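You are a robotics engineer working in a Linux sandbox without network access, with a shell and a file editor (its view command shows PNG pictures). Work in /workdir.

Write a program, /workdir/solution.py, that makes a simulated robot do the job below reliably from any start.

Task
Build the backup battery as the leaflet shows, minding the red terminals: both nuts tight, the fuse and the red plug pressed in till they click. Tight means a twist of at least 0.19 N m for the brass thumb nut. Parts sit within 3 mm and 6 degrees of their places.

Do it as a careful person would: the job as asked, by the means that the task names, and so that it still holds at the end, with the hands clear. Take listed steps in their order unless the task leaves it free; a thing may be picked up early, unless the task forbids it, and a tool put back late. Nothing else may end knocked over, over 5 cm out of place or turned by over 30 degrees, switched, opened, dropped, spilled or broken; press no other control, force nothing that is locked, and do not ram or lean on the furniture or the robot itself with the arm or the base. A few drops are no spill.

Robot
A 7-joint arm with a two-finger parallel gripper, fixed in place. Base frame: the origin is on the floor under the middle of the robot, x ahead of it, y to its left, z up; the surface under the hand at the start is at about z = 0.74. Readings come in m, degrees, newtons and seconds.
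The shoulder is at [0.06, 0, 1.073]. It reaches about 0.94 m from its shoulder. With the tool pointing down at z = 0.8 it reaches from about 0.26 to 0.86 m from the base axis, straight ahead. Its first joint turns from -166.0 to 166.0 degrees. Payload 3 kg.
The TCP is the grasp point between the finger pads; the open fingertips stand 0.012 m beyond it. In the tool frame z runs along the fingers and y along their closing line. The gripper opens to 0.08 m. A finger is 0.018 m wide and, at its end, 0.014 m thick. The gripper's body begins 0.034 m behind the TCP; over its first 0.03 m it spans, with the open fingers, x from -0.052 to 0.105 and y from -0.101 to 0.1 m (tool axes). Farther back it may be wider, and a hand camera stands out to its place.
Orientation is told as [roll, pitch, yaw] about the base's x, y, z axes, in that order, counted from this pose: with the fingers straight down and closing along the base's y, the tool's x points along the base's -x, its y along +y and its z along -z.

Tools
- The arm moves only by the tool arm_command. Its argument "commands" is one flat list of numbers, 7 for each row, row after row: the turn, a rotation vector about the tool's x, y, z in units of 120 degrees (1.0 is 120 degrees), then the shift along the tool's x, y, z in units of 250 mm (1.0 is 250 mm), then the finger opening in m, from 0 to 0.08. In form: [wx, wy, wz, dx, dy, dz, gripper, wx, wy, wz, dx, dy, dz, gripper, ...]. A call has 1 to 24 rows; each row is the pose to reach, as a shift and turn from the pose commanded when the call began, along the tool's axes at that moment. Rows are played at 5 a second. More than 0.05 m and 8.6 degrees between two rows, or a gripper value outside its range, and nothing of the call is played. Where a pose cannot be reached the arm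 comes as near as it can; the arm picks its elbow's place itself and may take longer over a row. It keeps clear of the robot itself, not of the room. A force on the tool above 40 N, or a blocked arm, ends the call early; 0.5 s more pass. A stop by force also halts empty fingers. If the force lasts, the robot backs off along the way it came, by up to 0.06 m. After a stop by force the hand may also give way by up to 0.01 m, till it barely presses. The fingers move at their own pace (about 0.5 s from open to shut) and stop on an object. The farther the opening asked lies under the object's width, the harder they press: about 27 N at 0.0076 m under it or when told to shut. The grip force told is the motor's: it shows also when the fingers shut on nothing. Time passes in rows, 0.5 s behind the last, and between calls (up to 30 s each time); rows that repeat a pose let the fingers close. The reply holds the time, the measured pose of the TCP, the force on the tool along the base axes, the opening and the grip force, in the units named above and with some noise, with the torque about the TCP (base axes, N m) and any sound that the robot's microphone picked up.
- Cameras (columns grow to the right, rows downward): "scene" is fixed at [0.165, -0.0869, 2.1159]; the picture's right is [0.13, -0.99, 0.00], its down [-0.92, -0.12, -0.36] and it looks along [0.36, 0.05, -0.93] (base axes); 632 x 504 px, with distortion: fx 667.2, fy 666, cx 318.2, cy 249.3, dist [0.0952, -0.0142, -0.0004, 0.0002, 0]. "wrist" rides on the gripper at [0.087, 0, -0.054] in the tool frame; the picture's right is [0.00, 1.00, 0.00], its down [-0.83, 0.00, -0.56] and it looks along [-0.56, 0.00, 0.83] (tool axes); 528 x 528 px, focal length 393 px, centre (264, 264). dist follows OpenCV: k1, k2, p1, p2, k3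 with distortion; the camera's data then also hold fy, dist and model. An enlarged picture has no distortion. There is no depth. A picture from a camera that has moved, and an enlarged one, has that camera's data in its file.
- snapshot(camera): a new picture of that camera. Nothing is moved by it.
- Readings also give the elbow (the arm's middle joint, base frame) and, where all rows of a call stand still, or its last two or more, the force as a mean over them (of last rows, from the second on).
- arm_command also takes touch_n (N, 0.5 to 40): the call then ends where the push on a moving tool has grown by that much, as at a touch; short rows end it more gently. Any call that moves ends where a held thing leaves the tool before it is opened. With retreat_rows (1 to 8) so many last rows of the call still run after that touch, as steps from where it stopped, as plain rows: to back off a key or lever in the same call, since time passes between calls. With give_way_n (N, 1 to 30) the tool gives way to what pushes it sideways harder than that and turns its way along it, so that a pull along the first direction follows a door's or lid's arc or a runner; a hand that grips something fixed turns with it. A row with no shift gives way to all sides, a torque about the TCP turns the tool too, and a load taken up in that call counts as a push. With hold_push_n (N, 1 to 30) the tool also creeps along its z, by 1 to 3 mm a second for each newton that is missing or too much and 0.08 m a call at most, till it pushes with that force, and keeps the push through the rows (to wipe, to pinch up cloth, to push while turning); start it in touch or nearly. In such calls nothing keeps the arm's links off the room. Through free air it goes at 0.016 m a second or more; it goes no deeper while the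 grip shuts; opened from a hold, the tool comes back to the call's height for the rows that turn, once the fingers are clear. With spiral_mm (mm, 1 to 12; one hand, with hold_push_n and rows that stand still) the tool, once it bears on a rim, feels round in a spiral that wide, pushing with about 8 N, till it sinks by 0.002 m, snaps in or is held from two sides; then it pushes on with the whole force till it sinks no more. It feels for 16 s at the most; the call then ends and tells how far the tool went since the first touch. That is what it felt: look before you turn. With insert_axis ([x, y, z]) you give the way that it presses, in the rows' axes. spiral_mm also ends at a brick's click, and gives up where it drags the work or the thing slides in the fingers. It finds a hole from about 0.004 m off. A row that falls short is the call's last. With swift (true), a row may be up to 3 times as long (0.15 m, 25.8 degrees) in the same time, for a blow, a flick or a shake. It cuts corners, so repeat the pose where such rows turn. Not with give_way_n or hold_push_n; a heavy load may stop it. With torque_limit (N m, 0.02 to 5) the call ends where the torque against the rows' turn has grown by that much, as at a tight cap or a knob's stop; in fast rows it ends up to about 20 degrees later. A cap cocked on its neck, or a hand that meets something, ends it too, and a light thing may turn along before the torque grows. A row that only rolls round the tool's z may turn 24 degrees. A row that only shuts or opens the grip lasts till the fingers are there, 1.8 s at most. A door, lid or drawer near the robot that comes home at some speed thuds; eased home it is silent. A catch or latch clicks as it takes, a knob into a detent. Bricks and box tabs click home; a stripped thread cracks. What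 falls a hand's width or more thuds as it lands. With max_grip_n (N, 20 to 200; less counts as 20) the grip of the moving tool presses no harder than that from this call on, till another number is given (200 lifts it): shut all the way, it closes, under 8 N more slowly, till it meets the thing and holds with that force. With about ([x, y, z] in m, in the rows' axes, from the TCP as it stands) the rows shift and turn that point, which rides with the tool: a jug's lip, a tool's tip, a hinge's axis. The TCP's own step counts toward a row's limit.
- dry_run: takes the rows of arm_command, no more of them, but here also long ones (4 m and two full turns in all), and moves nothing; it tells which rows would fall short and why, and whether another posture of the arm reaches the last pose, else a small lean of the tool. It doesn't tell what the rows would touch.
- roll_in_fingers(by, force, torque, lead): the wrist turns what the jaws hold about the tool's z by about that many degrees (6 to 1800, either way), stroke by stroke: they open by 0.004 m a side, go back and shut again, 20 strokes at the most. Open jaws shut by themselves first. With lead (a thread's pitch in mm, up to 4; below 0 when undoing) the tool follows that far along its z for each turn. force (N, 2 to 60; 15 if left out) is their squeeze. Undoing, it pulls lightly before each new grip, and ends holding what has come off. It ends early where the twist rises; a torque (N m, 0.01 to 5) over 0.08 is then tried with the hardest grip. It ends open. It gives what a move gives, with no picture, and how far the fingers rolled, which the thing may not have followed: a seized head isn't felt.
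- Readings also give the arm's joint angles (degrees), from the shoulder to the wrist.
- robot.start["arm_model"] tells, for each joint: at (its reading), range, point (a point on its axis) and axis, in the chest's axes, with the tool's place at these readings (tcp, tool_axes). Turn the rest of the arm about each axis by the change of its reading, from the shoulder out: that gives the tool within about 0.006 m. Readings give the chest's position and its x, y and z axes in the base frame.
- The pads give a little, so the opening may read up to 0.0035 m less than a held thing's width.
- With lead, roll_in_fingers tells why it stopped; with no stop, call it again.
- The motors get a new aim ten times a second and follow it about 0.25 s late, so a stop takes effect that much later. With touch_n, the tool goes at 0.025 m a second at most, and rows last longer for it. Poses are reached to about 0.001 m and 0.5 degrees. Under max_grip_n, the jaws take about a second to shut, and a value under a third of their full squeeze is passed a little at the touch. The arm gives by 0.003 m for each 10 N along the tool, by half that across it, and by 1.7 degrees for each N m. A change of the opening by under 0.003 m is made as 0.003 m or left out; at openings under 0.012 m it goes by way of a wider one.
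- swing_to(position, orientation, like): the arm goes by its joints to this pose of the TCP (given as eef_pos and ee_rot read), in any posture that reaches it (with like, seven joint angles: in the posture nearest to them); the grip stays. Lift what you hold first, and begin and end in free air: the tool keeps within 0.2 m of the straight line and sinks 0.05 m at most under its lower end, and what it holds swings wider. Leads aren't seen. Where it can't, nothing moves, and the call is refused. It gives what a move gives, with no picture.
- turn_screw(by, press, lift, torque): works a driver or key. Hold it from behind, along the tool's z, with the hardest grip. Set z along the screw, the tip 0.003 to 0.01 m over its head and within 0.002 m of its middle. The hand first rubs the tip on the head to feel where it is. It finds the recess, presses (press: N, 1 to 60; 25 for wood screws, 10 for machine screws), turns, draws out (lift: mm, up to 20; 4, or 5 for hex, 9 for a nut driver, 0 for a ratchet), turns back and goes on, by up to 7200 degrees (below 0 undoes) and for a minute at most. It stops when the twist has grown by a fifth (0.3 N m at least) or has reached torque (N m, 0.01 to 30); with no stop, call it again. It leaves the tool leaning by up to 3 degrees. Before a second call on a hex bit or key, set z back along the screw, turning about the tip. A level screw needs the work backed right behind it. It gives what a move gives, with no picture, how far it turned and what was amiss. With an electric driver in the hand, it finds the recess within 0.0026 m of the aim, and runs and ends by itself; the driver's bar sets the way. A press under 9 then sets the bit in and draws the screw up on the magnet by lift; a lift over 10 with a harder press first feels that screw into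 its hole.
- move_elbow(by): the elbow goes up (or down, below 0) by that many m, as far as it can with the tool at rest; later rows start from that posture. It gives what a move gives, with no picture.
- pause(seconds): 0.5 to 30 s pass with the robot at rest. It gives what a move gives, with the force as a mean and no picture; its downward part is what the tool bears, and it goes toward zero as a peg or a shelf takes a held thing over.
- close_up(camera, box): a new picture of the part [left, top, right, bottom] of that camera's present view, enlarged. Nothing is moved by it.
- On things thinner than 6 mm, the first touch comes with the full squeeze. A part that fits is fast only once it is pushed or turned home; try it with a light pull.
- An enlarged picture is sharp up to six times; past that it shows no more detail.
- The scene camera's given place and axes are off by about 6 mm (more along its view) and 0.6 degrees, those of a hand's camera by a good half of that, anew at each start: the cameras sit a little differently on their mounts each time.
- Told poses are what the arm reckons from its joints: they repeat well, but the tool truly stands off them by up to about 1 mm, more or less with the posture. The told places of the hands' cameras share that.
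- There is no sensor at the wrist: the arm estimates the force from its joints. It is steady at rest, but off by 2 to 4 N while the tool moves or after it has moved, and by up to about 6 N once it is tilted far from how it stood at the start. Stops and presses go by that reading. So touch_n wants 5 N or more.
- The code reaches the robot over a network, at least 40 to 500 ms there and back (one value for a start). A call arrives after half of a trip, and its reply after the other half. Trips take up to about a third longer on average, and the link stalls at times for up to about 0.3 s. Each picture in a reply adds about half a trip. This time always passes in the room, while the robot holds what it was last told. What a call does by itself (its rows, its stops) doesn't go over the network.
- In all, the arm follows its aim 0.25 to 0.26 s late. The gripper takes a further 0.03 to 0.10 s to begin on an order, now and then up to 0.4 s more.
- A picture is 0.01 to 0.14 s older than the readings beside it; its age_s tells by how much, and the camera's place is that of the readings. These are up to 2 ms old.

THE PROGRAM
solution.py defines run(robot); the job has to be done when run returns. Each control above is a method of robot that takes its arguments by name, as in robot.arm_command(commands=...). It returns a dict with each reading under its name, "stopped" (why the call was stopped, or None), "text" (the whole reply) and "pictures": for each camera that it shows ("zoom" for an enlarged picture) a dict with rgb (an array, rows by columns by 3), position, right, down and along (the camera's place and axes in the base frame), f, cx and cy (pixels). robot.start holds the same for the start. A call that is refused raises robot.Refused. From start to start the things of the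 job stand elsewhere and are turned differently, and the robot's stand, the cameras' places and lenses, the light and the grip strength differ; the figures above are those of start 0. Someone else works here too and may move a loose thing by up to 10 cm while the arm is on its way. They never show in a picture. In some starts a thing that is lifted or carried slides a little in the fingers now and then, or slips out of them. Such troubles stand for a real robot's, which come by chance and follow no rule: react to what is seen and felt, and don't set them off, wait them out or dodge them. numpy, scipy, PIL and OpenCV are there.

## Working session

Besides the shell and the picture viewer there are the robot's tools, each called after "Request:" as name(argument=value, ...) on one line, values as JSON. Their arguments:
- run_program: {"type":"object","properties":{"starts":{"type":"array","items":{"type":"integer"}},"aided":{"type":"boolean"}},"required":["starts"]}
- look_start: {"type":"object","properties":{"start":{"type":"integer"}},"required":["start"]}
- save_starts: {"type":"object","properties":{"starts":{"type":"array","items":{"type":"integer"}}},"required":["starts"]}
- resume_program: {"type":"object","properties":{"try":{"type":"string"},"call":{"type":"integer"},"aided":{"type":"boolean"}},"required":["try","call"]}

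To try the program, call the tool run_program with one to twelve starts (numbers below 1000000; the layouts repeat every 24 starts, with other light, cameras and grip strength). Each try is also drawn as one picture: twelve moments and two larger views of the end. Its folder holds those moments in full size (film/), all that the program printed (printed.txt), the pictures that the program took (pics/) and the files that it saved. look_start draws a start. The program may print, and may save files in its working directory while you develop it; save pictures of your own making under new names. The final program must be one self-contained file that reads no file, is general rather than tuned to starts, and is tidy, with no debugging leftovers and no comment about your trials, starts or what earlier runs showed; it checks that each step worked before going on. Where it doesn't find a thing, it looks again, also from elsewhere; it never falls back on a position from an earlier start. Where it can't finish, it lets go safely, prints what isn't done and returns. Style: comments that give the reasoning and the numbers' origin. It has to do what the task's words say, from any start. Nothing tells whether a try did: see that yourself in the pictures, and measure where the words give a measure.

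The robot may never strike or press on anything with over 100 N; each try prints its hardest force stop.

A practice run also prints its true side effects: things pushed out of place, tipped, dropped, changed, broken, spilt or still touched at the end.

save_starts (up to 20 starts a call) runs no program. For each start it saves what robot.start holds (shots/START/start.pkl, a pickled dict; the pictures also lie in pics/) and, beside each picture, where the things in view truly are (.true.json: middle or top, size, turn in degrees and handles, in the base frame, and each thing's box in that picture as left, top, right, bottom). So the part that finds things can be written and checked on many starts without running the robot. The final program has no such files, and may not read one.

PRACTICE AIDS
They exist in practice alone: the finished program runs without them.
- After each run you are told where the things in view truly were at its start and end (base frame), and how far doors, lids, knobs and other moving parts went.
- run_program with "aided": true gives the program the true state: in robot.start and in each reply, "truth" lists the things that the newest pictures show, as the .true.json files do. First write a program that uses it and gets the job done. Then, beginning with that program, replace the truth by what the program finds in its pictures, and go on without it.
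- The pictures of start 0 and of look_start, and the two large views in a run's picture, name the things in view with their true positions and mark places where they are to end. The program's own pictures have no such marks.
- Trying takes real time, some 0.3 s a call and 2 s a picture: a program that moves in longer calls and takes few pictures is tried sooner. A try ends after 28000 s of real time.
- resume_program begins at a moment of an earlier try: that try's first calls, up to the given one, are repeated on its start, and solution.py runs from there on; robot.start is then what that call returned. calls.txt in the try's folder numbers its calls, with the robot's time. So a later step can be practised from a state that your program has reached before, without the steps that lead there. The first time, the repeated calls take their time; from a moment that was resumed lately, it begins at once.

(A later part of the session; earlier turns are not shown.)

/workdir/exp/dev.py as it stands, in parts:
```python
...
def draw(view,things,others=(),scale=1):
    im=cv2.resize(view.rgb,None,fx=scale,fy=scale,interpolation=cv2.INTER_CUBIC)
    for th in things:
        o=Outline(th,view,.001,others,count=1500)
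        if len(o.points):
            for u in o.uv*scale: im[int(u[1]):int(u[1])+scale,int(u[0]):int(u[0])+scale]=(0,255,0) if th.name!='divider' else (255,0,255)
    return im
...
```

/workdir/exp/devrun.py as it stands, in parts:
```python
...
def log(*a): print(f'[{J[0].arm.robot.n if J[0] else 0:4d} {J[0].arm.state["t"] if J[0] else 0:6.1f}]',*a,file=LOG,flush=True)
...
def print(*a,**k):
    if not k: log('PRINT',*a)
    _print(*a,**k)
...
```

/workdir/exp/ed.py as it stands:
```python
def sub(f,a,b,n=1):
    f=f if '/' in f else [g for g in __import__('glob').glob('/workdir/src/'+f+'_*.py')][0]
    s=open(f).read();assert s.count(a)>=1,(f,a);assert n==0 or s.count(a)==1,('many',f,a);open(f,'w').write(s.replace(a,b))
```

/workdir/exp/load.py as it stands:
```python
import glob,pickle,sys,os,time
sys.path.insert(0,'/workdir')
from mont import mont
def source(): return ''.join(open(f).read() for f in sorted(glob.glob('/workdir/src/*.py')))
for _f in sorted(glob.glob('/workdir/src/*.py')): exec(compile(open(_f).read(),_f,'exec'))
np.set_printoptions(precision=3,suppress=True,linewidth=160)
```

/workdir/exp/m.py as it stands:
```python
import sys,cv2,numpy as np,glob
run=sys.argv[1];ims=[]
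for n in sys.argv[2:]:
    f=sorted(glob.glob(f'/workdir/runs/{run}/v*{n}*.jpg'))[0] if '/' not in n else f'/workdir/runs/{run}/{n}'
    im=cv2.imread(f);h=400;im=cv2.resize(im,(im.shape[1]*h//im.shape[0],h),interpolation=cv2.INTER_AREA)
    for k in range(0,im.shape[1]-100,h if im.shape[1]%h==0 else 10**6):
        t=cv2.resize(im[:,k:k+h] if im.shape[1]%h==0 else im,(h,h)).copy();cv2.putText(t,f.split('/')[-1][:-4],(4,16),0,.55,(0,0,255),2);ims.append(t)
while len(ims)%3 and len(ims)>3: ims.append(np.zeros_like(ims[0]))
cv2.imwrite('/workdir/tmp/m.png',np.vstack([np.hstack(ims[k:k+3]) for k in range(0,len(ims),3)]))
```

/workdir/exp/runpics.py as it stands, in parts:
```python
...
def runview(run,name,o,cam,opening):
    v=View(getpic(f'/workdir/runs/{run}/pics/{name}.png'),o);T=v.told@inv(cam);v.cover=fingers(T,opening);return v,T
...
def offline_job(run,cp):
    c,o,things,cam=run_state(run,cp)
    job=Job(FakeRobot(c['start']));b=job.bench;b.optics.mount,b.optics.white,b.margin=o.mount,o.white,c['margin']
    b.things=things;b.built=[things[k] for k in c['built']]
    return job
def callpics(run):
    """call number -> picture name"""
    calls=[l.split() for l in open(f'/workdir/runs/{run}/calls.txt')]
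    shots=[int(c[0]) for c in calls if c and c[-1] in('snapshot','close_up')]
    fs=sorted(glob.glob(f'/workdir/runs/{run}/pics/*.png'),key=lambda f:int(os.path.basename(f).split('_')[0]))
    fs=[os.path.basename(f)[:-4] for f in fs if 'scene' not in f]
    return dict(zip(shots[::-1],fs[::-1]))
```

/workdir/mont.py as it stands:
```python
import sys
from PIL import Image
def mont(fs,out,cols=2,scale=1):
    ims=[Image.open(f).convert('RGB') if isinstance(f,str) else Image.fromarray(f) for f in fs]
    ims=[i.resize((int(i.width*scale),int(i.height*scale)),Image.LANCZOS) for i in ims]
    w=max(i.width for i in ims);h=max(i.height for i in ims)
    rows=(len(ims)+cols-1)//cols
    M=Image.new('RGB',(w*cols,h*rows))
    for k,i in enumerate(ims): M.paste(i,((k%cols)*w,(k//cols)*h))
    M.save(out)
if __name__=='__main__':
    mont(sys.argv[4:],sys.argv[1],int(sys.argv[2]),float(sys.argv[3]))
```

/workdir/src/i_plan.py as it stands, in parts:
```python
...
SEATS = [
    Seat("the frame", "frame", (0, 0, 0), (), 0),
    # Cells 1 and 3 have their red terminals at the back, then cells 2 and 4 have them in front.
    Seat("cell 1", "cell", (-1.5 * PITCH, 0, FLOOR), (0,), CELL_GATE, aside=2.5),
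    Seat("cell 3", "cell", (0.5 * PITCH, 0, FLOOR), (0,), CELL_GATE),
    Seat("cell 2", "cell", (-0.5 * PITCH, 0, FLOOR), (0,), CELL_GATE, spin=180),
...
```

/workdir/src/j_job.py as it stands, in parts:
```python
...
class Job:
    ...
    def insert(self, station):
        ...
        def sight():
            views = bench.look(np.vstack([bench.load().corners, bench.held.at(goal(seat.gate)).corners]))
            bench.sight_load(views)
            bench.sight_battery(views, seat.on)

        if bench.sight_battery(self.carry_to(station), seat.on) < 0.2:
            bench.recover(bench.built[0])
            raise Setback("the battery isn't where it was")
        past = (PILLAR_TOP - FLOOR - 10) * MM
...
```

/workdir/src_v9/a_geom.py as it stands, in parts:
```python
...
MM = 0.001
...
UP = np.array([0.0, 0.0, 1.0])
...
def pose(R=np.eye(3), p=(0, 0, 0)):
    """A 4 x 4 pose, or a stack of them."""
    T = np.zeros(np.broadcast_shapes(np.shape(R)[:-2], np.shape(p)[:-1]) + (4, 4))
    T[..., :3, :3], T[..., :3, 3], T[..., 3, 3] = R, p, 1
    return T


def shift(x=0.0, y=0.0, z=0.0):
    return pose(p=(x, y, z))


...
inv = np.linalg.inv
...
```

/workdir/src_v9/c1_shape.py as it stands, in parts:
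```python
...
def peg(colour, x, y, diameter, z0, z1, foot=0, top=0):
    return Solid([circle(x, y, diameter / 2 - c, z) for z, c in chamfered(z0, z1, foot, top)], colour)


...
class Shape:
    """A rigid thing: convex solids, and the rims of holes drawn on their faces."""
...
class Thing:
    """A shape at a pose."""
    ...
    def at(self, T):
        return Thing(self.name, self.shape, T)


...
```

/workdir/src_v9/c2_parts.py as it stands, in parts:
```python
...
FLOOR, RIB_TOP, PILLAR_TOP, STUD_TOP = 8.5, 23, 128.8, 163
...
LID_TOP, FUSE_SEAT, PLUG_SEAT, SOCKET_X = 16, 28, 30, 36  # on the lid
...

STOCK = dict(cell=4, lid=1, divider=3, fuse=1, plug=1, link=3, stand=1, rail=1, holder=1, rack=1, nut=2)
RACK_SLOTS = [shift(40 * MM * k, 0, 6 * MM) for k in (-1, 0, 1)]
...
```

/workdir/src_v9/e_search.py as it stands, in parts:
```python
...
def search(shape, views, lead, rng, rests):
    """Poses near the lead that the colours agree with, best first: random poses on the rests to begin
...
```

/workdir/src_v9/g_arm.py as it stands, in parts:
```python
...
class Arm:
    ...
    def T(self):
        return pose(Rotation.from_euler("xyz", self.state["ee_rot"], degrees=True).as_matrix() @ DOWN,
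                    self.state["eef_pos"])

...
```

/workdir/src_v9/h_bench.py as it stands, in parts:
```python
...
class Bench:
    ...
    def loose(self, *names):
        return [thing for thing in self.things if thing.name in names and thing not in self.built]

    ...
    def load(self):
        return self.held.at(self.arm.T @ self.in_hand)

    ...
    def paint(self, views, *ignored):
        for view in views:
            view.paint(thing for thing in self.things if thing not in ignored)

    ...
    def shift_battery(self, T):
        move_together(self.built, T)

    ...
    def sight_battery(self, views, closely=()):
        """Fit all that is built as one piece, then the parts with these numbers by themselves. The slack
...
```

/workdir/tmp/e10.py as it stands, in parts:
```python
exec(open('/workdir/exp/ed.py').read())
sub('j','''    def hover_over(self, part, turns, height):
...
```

```bash
cd /workdir; ls runs/037_start15/ | grep -E "^v0?(74|76|83|86)" | tr '\n' ' '; python3 exp/m.py 037_start15 0743_bat 0761_bat 0868_ver
```

```text
v0740_bat.jpg v0743_bat.jpg v0749_bat.jpg v0761_bat.jpg v0769_bat.jpg v0830_bat.jpg v0836_bat.jpg v0863_load.jpg v0868_bat.jpg v0868_ver.jpg 
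```

View /workdir/tmp/m.png

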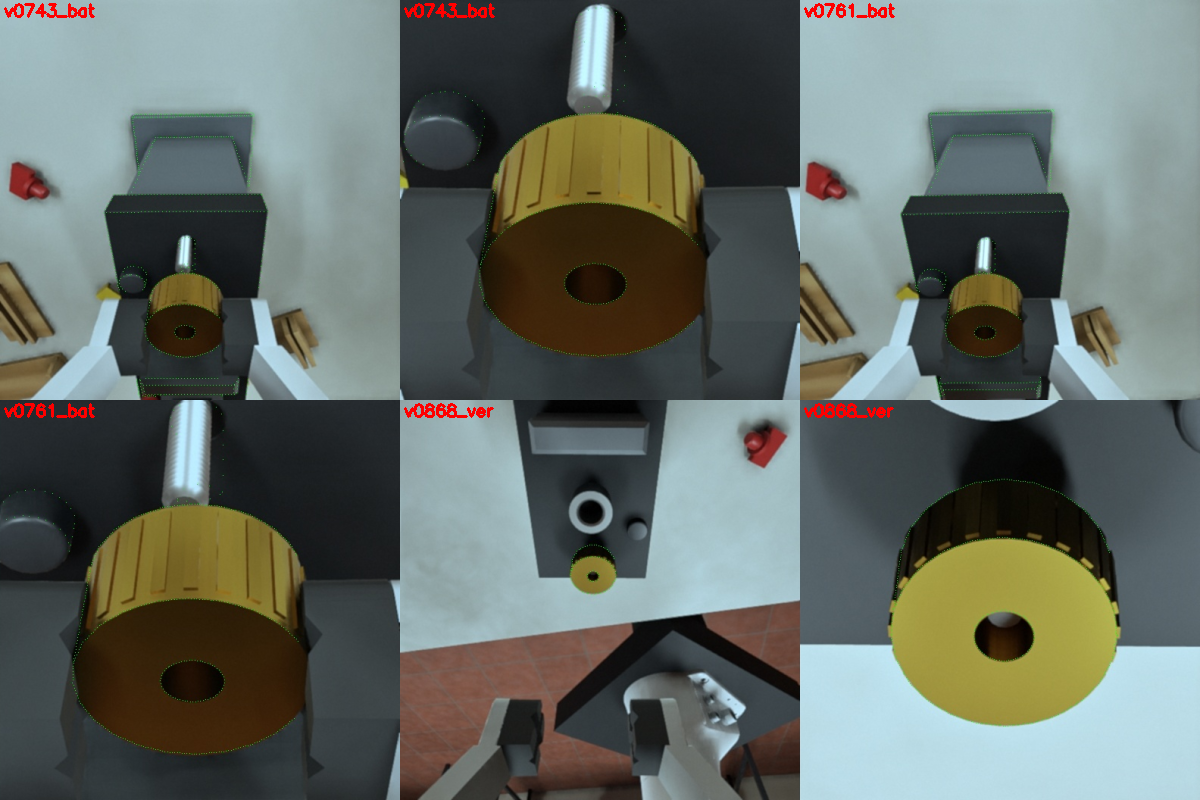

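```bash
cd /workdir
cat > tmp/e11.py <<'E'
exec(open('/workdir/exp/ed.py').read())
sub('c2','''STOCK = dict(''','''STUD = Shape([peg("steel", 0, 0, 5.8, -LID_TOP, STUD_TOP - PILLAR_TOP - LID_TOP, top=1)])  # from the lid's top
STOCK = dict(''')
open('/workdir/src/h_bench.py','a').write('''
    def sight_stud(self, views, seat):
        """The lid hides the frame and has play on it: so a stud is fitted by itself, and the battery put to suit."""
        before = self.built[0].T @ seat.T
        stud = Thing("stud", STUD, before)
        if adjust([stud], views, self.built[1:], (2.5, 1.5, 0.8, 0.5), (0.01, 0.01, 0.01, 2, 2, 0.3)) > 0.4:
            self.shift_battery(shift(*(stud.T - before)[:2, 3]) @ self.built[0].T)
''')
sub('j','''            bench.sight_battery(views, seat.on)

        if bench.sight_battery(self.carry_to''','''            bench.sight_battery(views, seat.on)
            if seat.name == "nut":
                bench.sight_stud(views, seat)

        if bench.sight_battery(self.carry_to''')
E
python3 tmp/e11.py; sed -n 1,60p exp/devrun.py | grep -n "def save" -A14
cat > tmp/h2.py <<'E'
exec(open('/workdir/exp/load.py').read());exec(open('/workdir/exp/runpics.py').read())
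import re
_adj=adjust
def adjust(*a,**k):
    global LA
    LA=_adj(*a,**k);return LA
for run in sys.argv[1:]:
  L=open(f'/workdir/runs/{run}/log.txt').read().split('\n');cp=callpics(run)
  for cpn,name in ((11,'left nut'),(12,'right nut')):
    i=[k for k,l in enumerate(L) if f'plan the {name}' in l];j=[k for k,l in enumerate(L) if f'VERIFY the {name} True' in l]
    if not i or not j: continue
    calls=[int(L[k][1:5]) for k in range(i[0],j[0]-2) if ' battery ' in L[k]][1:4]
    job=offline_job(run,cpn);b=job.bench;seat=SEATS[cpn+1];nut=b.loose('nut')[0];b.things.remove(nut);out=''
    for c in calls:
        names=[cp[k] for k in (c-1,c) if k in cp]
        vs=[runview(run,n,b.optics,b.camera,0.0236) for n in names];T=vs[0][1];vs=[v for v,_ in vs]
        n=nut.at(pose(p=T[:3,3]-18.75*MM*UP));b.paint(vs);e=adjust([n],vs,b.things,(4,3,1.5,.8),(10,10,.01,5,5,5))
        for v in vs: v.cover.append(n)
        b.sight_battery(vs,seat.on);old=b.built[0].T;b.sight_stud(vs,seat)
        out+=' | n%.2f e%.2f %s'%(e,LA,((inv(old)@b.built[0].T)[:2,3]*1e3).round(1))
    print(run,name,out,'  later:',re.search(r'\[([^\[\]]*)\]mm',L[j[0]-1]).group(1),flush=True)
E
OMP_NUM_THREADS=1 python3 tmp/h2.py 037_start15 032_start29 035_start99 037_start14 037_start16 034_start73 037_start17
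```

```text
38:def save(views,things,others,tag):
39-    NV[0]+=1;n=f'v{J[0].arm.robot.n:04d}_{tag}'
40-    cv2.imwrite(n+'.jpg',np.hstack([draw(v,things,others) for v in views[:2]])[...,::-1])
41-def pic(v): return dict(rgb=v.rgb,position=v.told[:3,3],right=v.told[:3,0],down=v.told[:3,1],along=v.told[:3,2],f=v.f,cx=v.middle[0],cy=v.middle[1])
42-def checkpoint(job,tag):
43-    b=job.bench
44-    pickle.dump(dict(n=job.arm.robot.n,start=job.arm.robot.start,mount=b.optics.mount,white=b.optics.white,margin=b.margin,
45-      things=[(t.name,t.T,t.shape.size,[(pic(v),[c.T for c in v.cover[:2]]) for v in t.views[:3]] if t not in b.built else []) for t in b.things],built=[b.things.index(t) for t in b.built if t in b.things],asked=job.arm.asked,aim=job.arm.aim),open(f'cp_{tag}.pkl','wb'))
46-    log('checkpoint',tag,'real',round(time.time()-T0))
47-def restore(robot,path):
48-    c=pickle.load(open(path,'rb'));job=Job(Counting(robot,c['start'],c['n']));b=job.bench;J[0]=job
49-    b.optics.mount,b.optics.white,b.margin=c['mount'],c['white'],c['margin']
50-    for name,T,size,views in c['things']:
51-        b.things.append(Thing(name,SHAPES.get(name) or Shape([block("table",0,29,size[0]/MM,60,0,305)]),T))
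52-        b.things[-1].views=[View(p,b.optics,[Thing('finger',FINGER,T) for T in cov]) for p,cov in views]
037_start15 left nut  | n0.83 e0.55 [0.6 1.3] | n0.83 e0.51 [0.9 1.4] | n0.83 e0.55 [-0.4  1.5]   later: -0.07  1.79  5.73
037_start15 right nut  | n0.83 e0.56 [0.3 2. ] | n0.82 e0.46 [1.6 1.7] | n0.82 e0.53 [-1.5  0.1]   later: -0.1   2.04  6.67
032_start29 left nut  | n0.78 e0.56 [0.3 0.5]   later: 0.65 0.14 7.1 
032_start29 right nut  | n0.14 e0.00 [-0.  0.] | n0.27 e0.00 [-0.  0.] | n0.19 e0.00 [-0.  0.]   later:  0.4  -1.69  5.92
035_start99 left nut  | n0.79 e0.60 [ 0.1 -1. ] | n0.81 e0.51 [-0.2 -0.4] | n0.80 e0.44 [-0.4 -0.9]   later: -0.68 -1.09  7.73
035_start99 right nut  | n0.29 e0.03 [-0.  0.] | n0.73 e0.20 [-0.  0.] | n0.79 e0.20 [-0.  0.]   later:  0.08 -1.71  7.41
037_start14 left nut  | n0.84 e0.47 [-0.4  0.6]   later: -1.14  0.66  7.92
037_start14 right nut  | n0.83 e0.36 [0. 0.]   later: -0.17  1.72  6.87
037_start16 left nut  | n0.85 e0.48 [-0.3  0.5] | n0.84 e0.52 [-0.6  0.5] | n0.83 e0.51 [-0.7  0.7]   later: -0.65  0.81  7.13
037_start16 right nut  | n0.82 e0.24 [ 0. -0.]   later: -0.07  0.85  6.13
034_start73 left nut  | n0.81 e0.53 [-0.2  0.7] | n0.81 e0.43 [-0.4  0.7] | n0.78 e0.48 [-0.3  0.6]   later: -1.27  0.65  8.06
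034_start73 right nut  | n0.78 e0.39 [ 0. -0.]   later: -0.15  0.11  6.37
037_start17 left nut  | n0.79 e0.50 [-0.6  0.9]   later: -0.68  0.96  7.2 
037_start17 right nut  | n0.79 e0.44 [0.4 2.1]   later: -0.13  0.9   6.1 
```

```bash
cd /workdir; cat > tmp/h3.py <<'E'
exec(open('/workdir/exp/load.py').read());exec(open('/workdir/exp/runpics.py').read());exec(open('/workdir/exp/dev.py').read())
import re
ims=[]
for run,cpn,name in [('037_start15',12,'right nut'),('035_start99',12,'right nut'),('037_start14',12,'right nut'),('037_start16',12,'right nut'),('034_start73',12,'right nut'),('037_start17',12,'right nut'),('032_start29',12,'right nut'),('037_start12',12,'right nut')]:
    L=open(f'/workdir/runs/{run}/log.txt').read().split('\n');cp=callpics(run)
    i=[k for k,l in enumerate(L) if f'plan the {name}' in l];j=[k for k,l in enumerate(L) if f'VERIFY the {name} True' in l]
    calls=[int(L[k][1:5]) for k in range(i[0],j[0]-2) if ' battery ' in L[k]][1:4]
    job=offline_job(run,cpn);b=job.bench;seat=SEATS[cpn+1];nut=b.loose('nut')[0];b.things.remove(nut)
    c=calls[-1]
    names=[cp[k] for k in (c-1,c) if k in cp]
    vs=[runview(run,n,b.optics,b.camera,0.0236) for n in names];T=vs[0][1];vs=[v for v,_ in vs]
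    n=nut.at(pose(p=(b.built[0].T@seat.T)[:3,3]+(seat.gate+.008)*UP));b.paint(vs);e=adjust([n],vs,b.things,(5,4,3,1.5,.8),(10,10,.01,5,5,5))
    for v in vs: v.cover.append(n)
    b.sight_battery(vs,seat.on)
    before=b.built[0].T@seat.T;stud=Thing('stud',STUD,before)
    r=adjust([stud],vs,b.built[1:],(2.5,1.5,.8,.5),(.01,.01,.01,2,2,.3))
    print(run,'%.2f %.2f'%(e,r),(inv(before)@stud.T)[:3,3]*1e3,re.search(r'\[([^\[\]]*)\]mm',L[j[0]-1]).group(1))
    ims.append(cv2.resize(draw(vs[-1],[stud,n],b.built[1:]),(400,400)))
cv2.imwrite('/workdir/tmp/m.png',np.vstack([np.hstack(ims[k:k+4]) for k in (0,4)])[...,::-1])
E
OMP_NUM_THREADS=1 python3 tmp/h3.py
```

```text
037_start15 0.82 0.55 [0.394 1.935 0.315] -0.1   2.04  6.67
035_start99 0.05 0.20 [-0.533 -0.993 -0.007]  0.08 -1.71  7.41
037_start14 0.83 0.36 [-0.025  1.869  0.097] -0.17  1.72  6.87
037_start16 0.81 0.22 [ 0.487 -0.242  0.001] -0.07  0.85  6.13
034_start73 0.79 0.39 [0.126 0.123 0.122] -0.15  0.11  6.37
037_start17 0.78 0.44 [0.381 2.077 0.026] -0.13  0.9   6.1 
032_start29 0.79 0.00 [-0.  0.  0.]  0.4  -1.69  5.92
037_start12 0.78 0.58 [-2.471  1.369 -0.021] -1.    1.24  5.44
```

View /workdir/tmp/m.png

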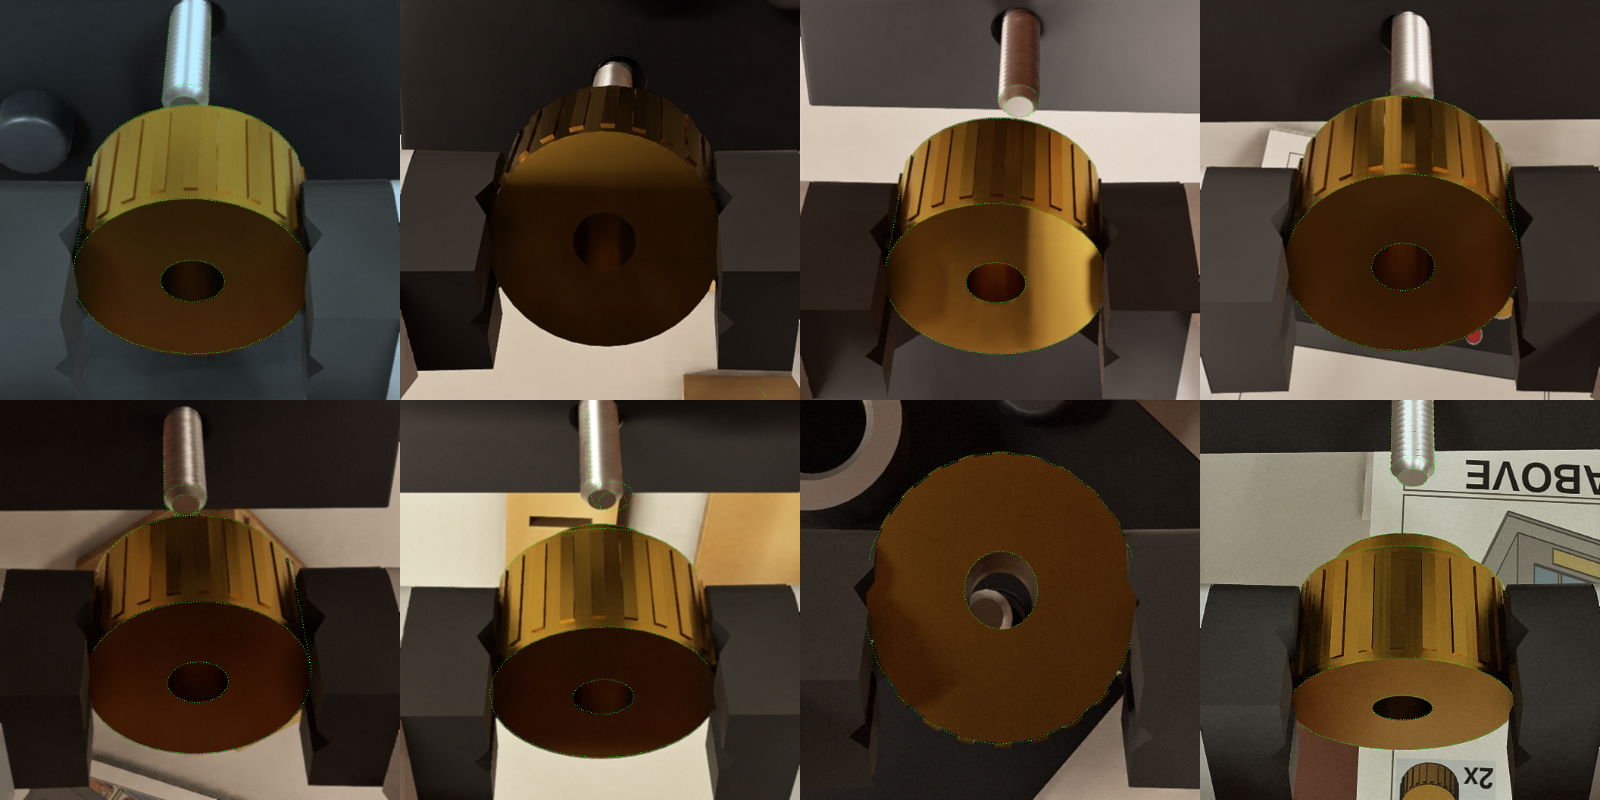

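```bash
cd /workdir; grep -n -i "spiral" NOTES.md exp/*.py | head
```

```text
(no output)
```

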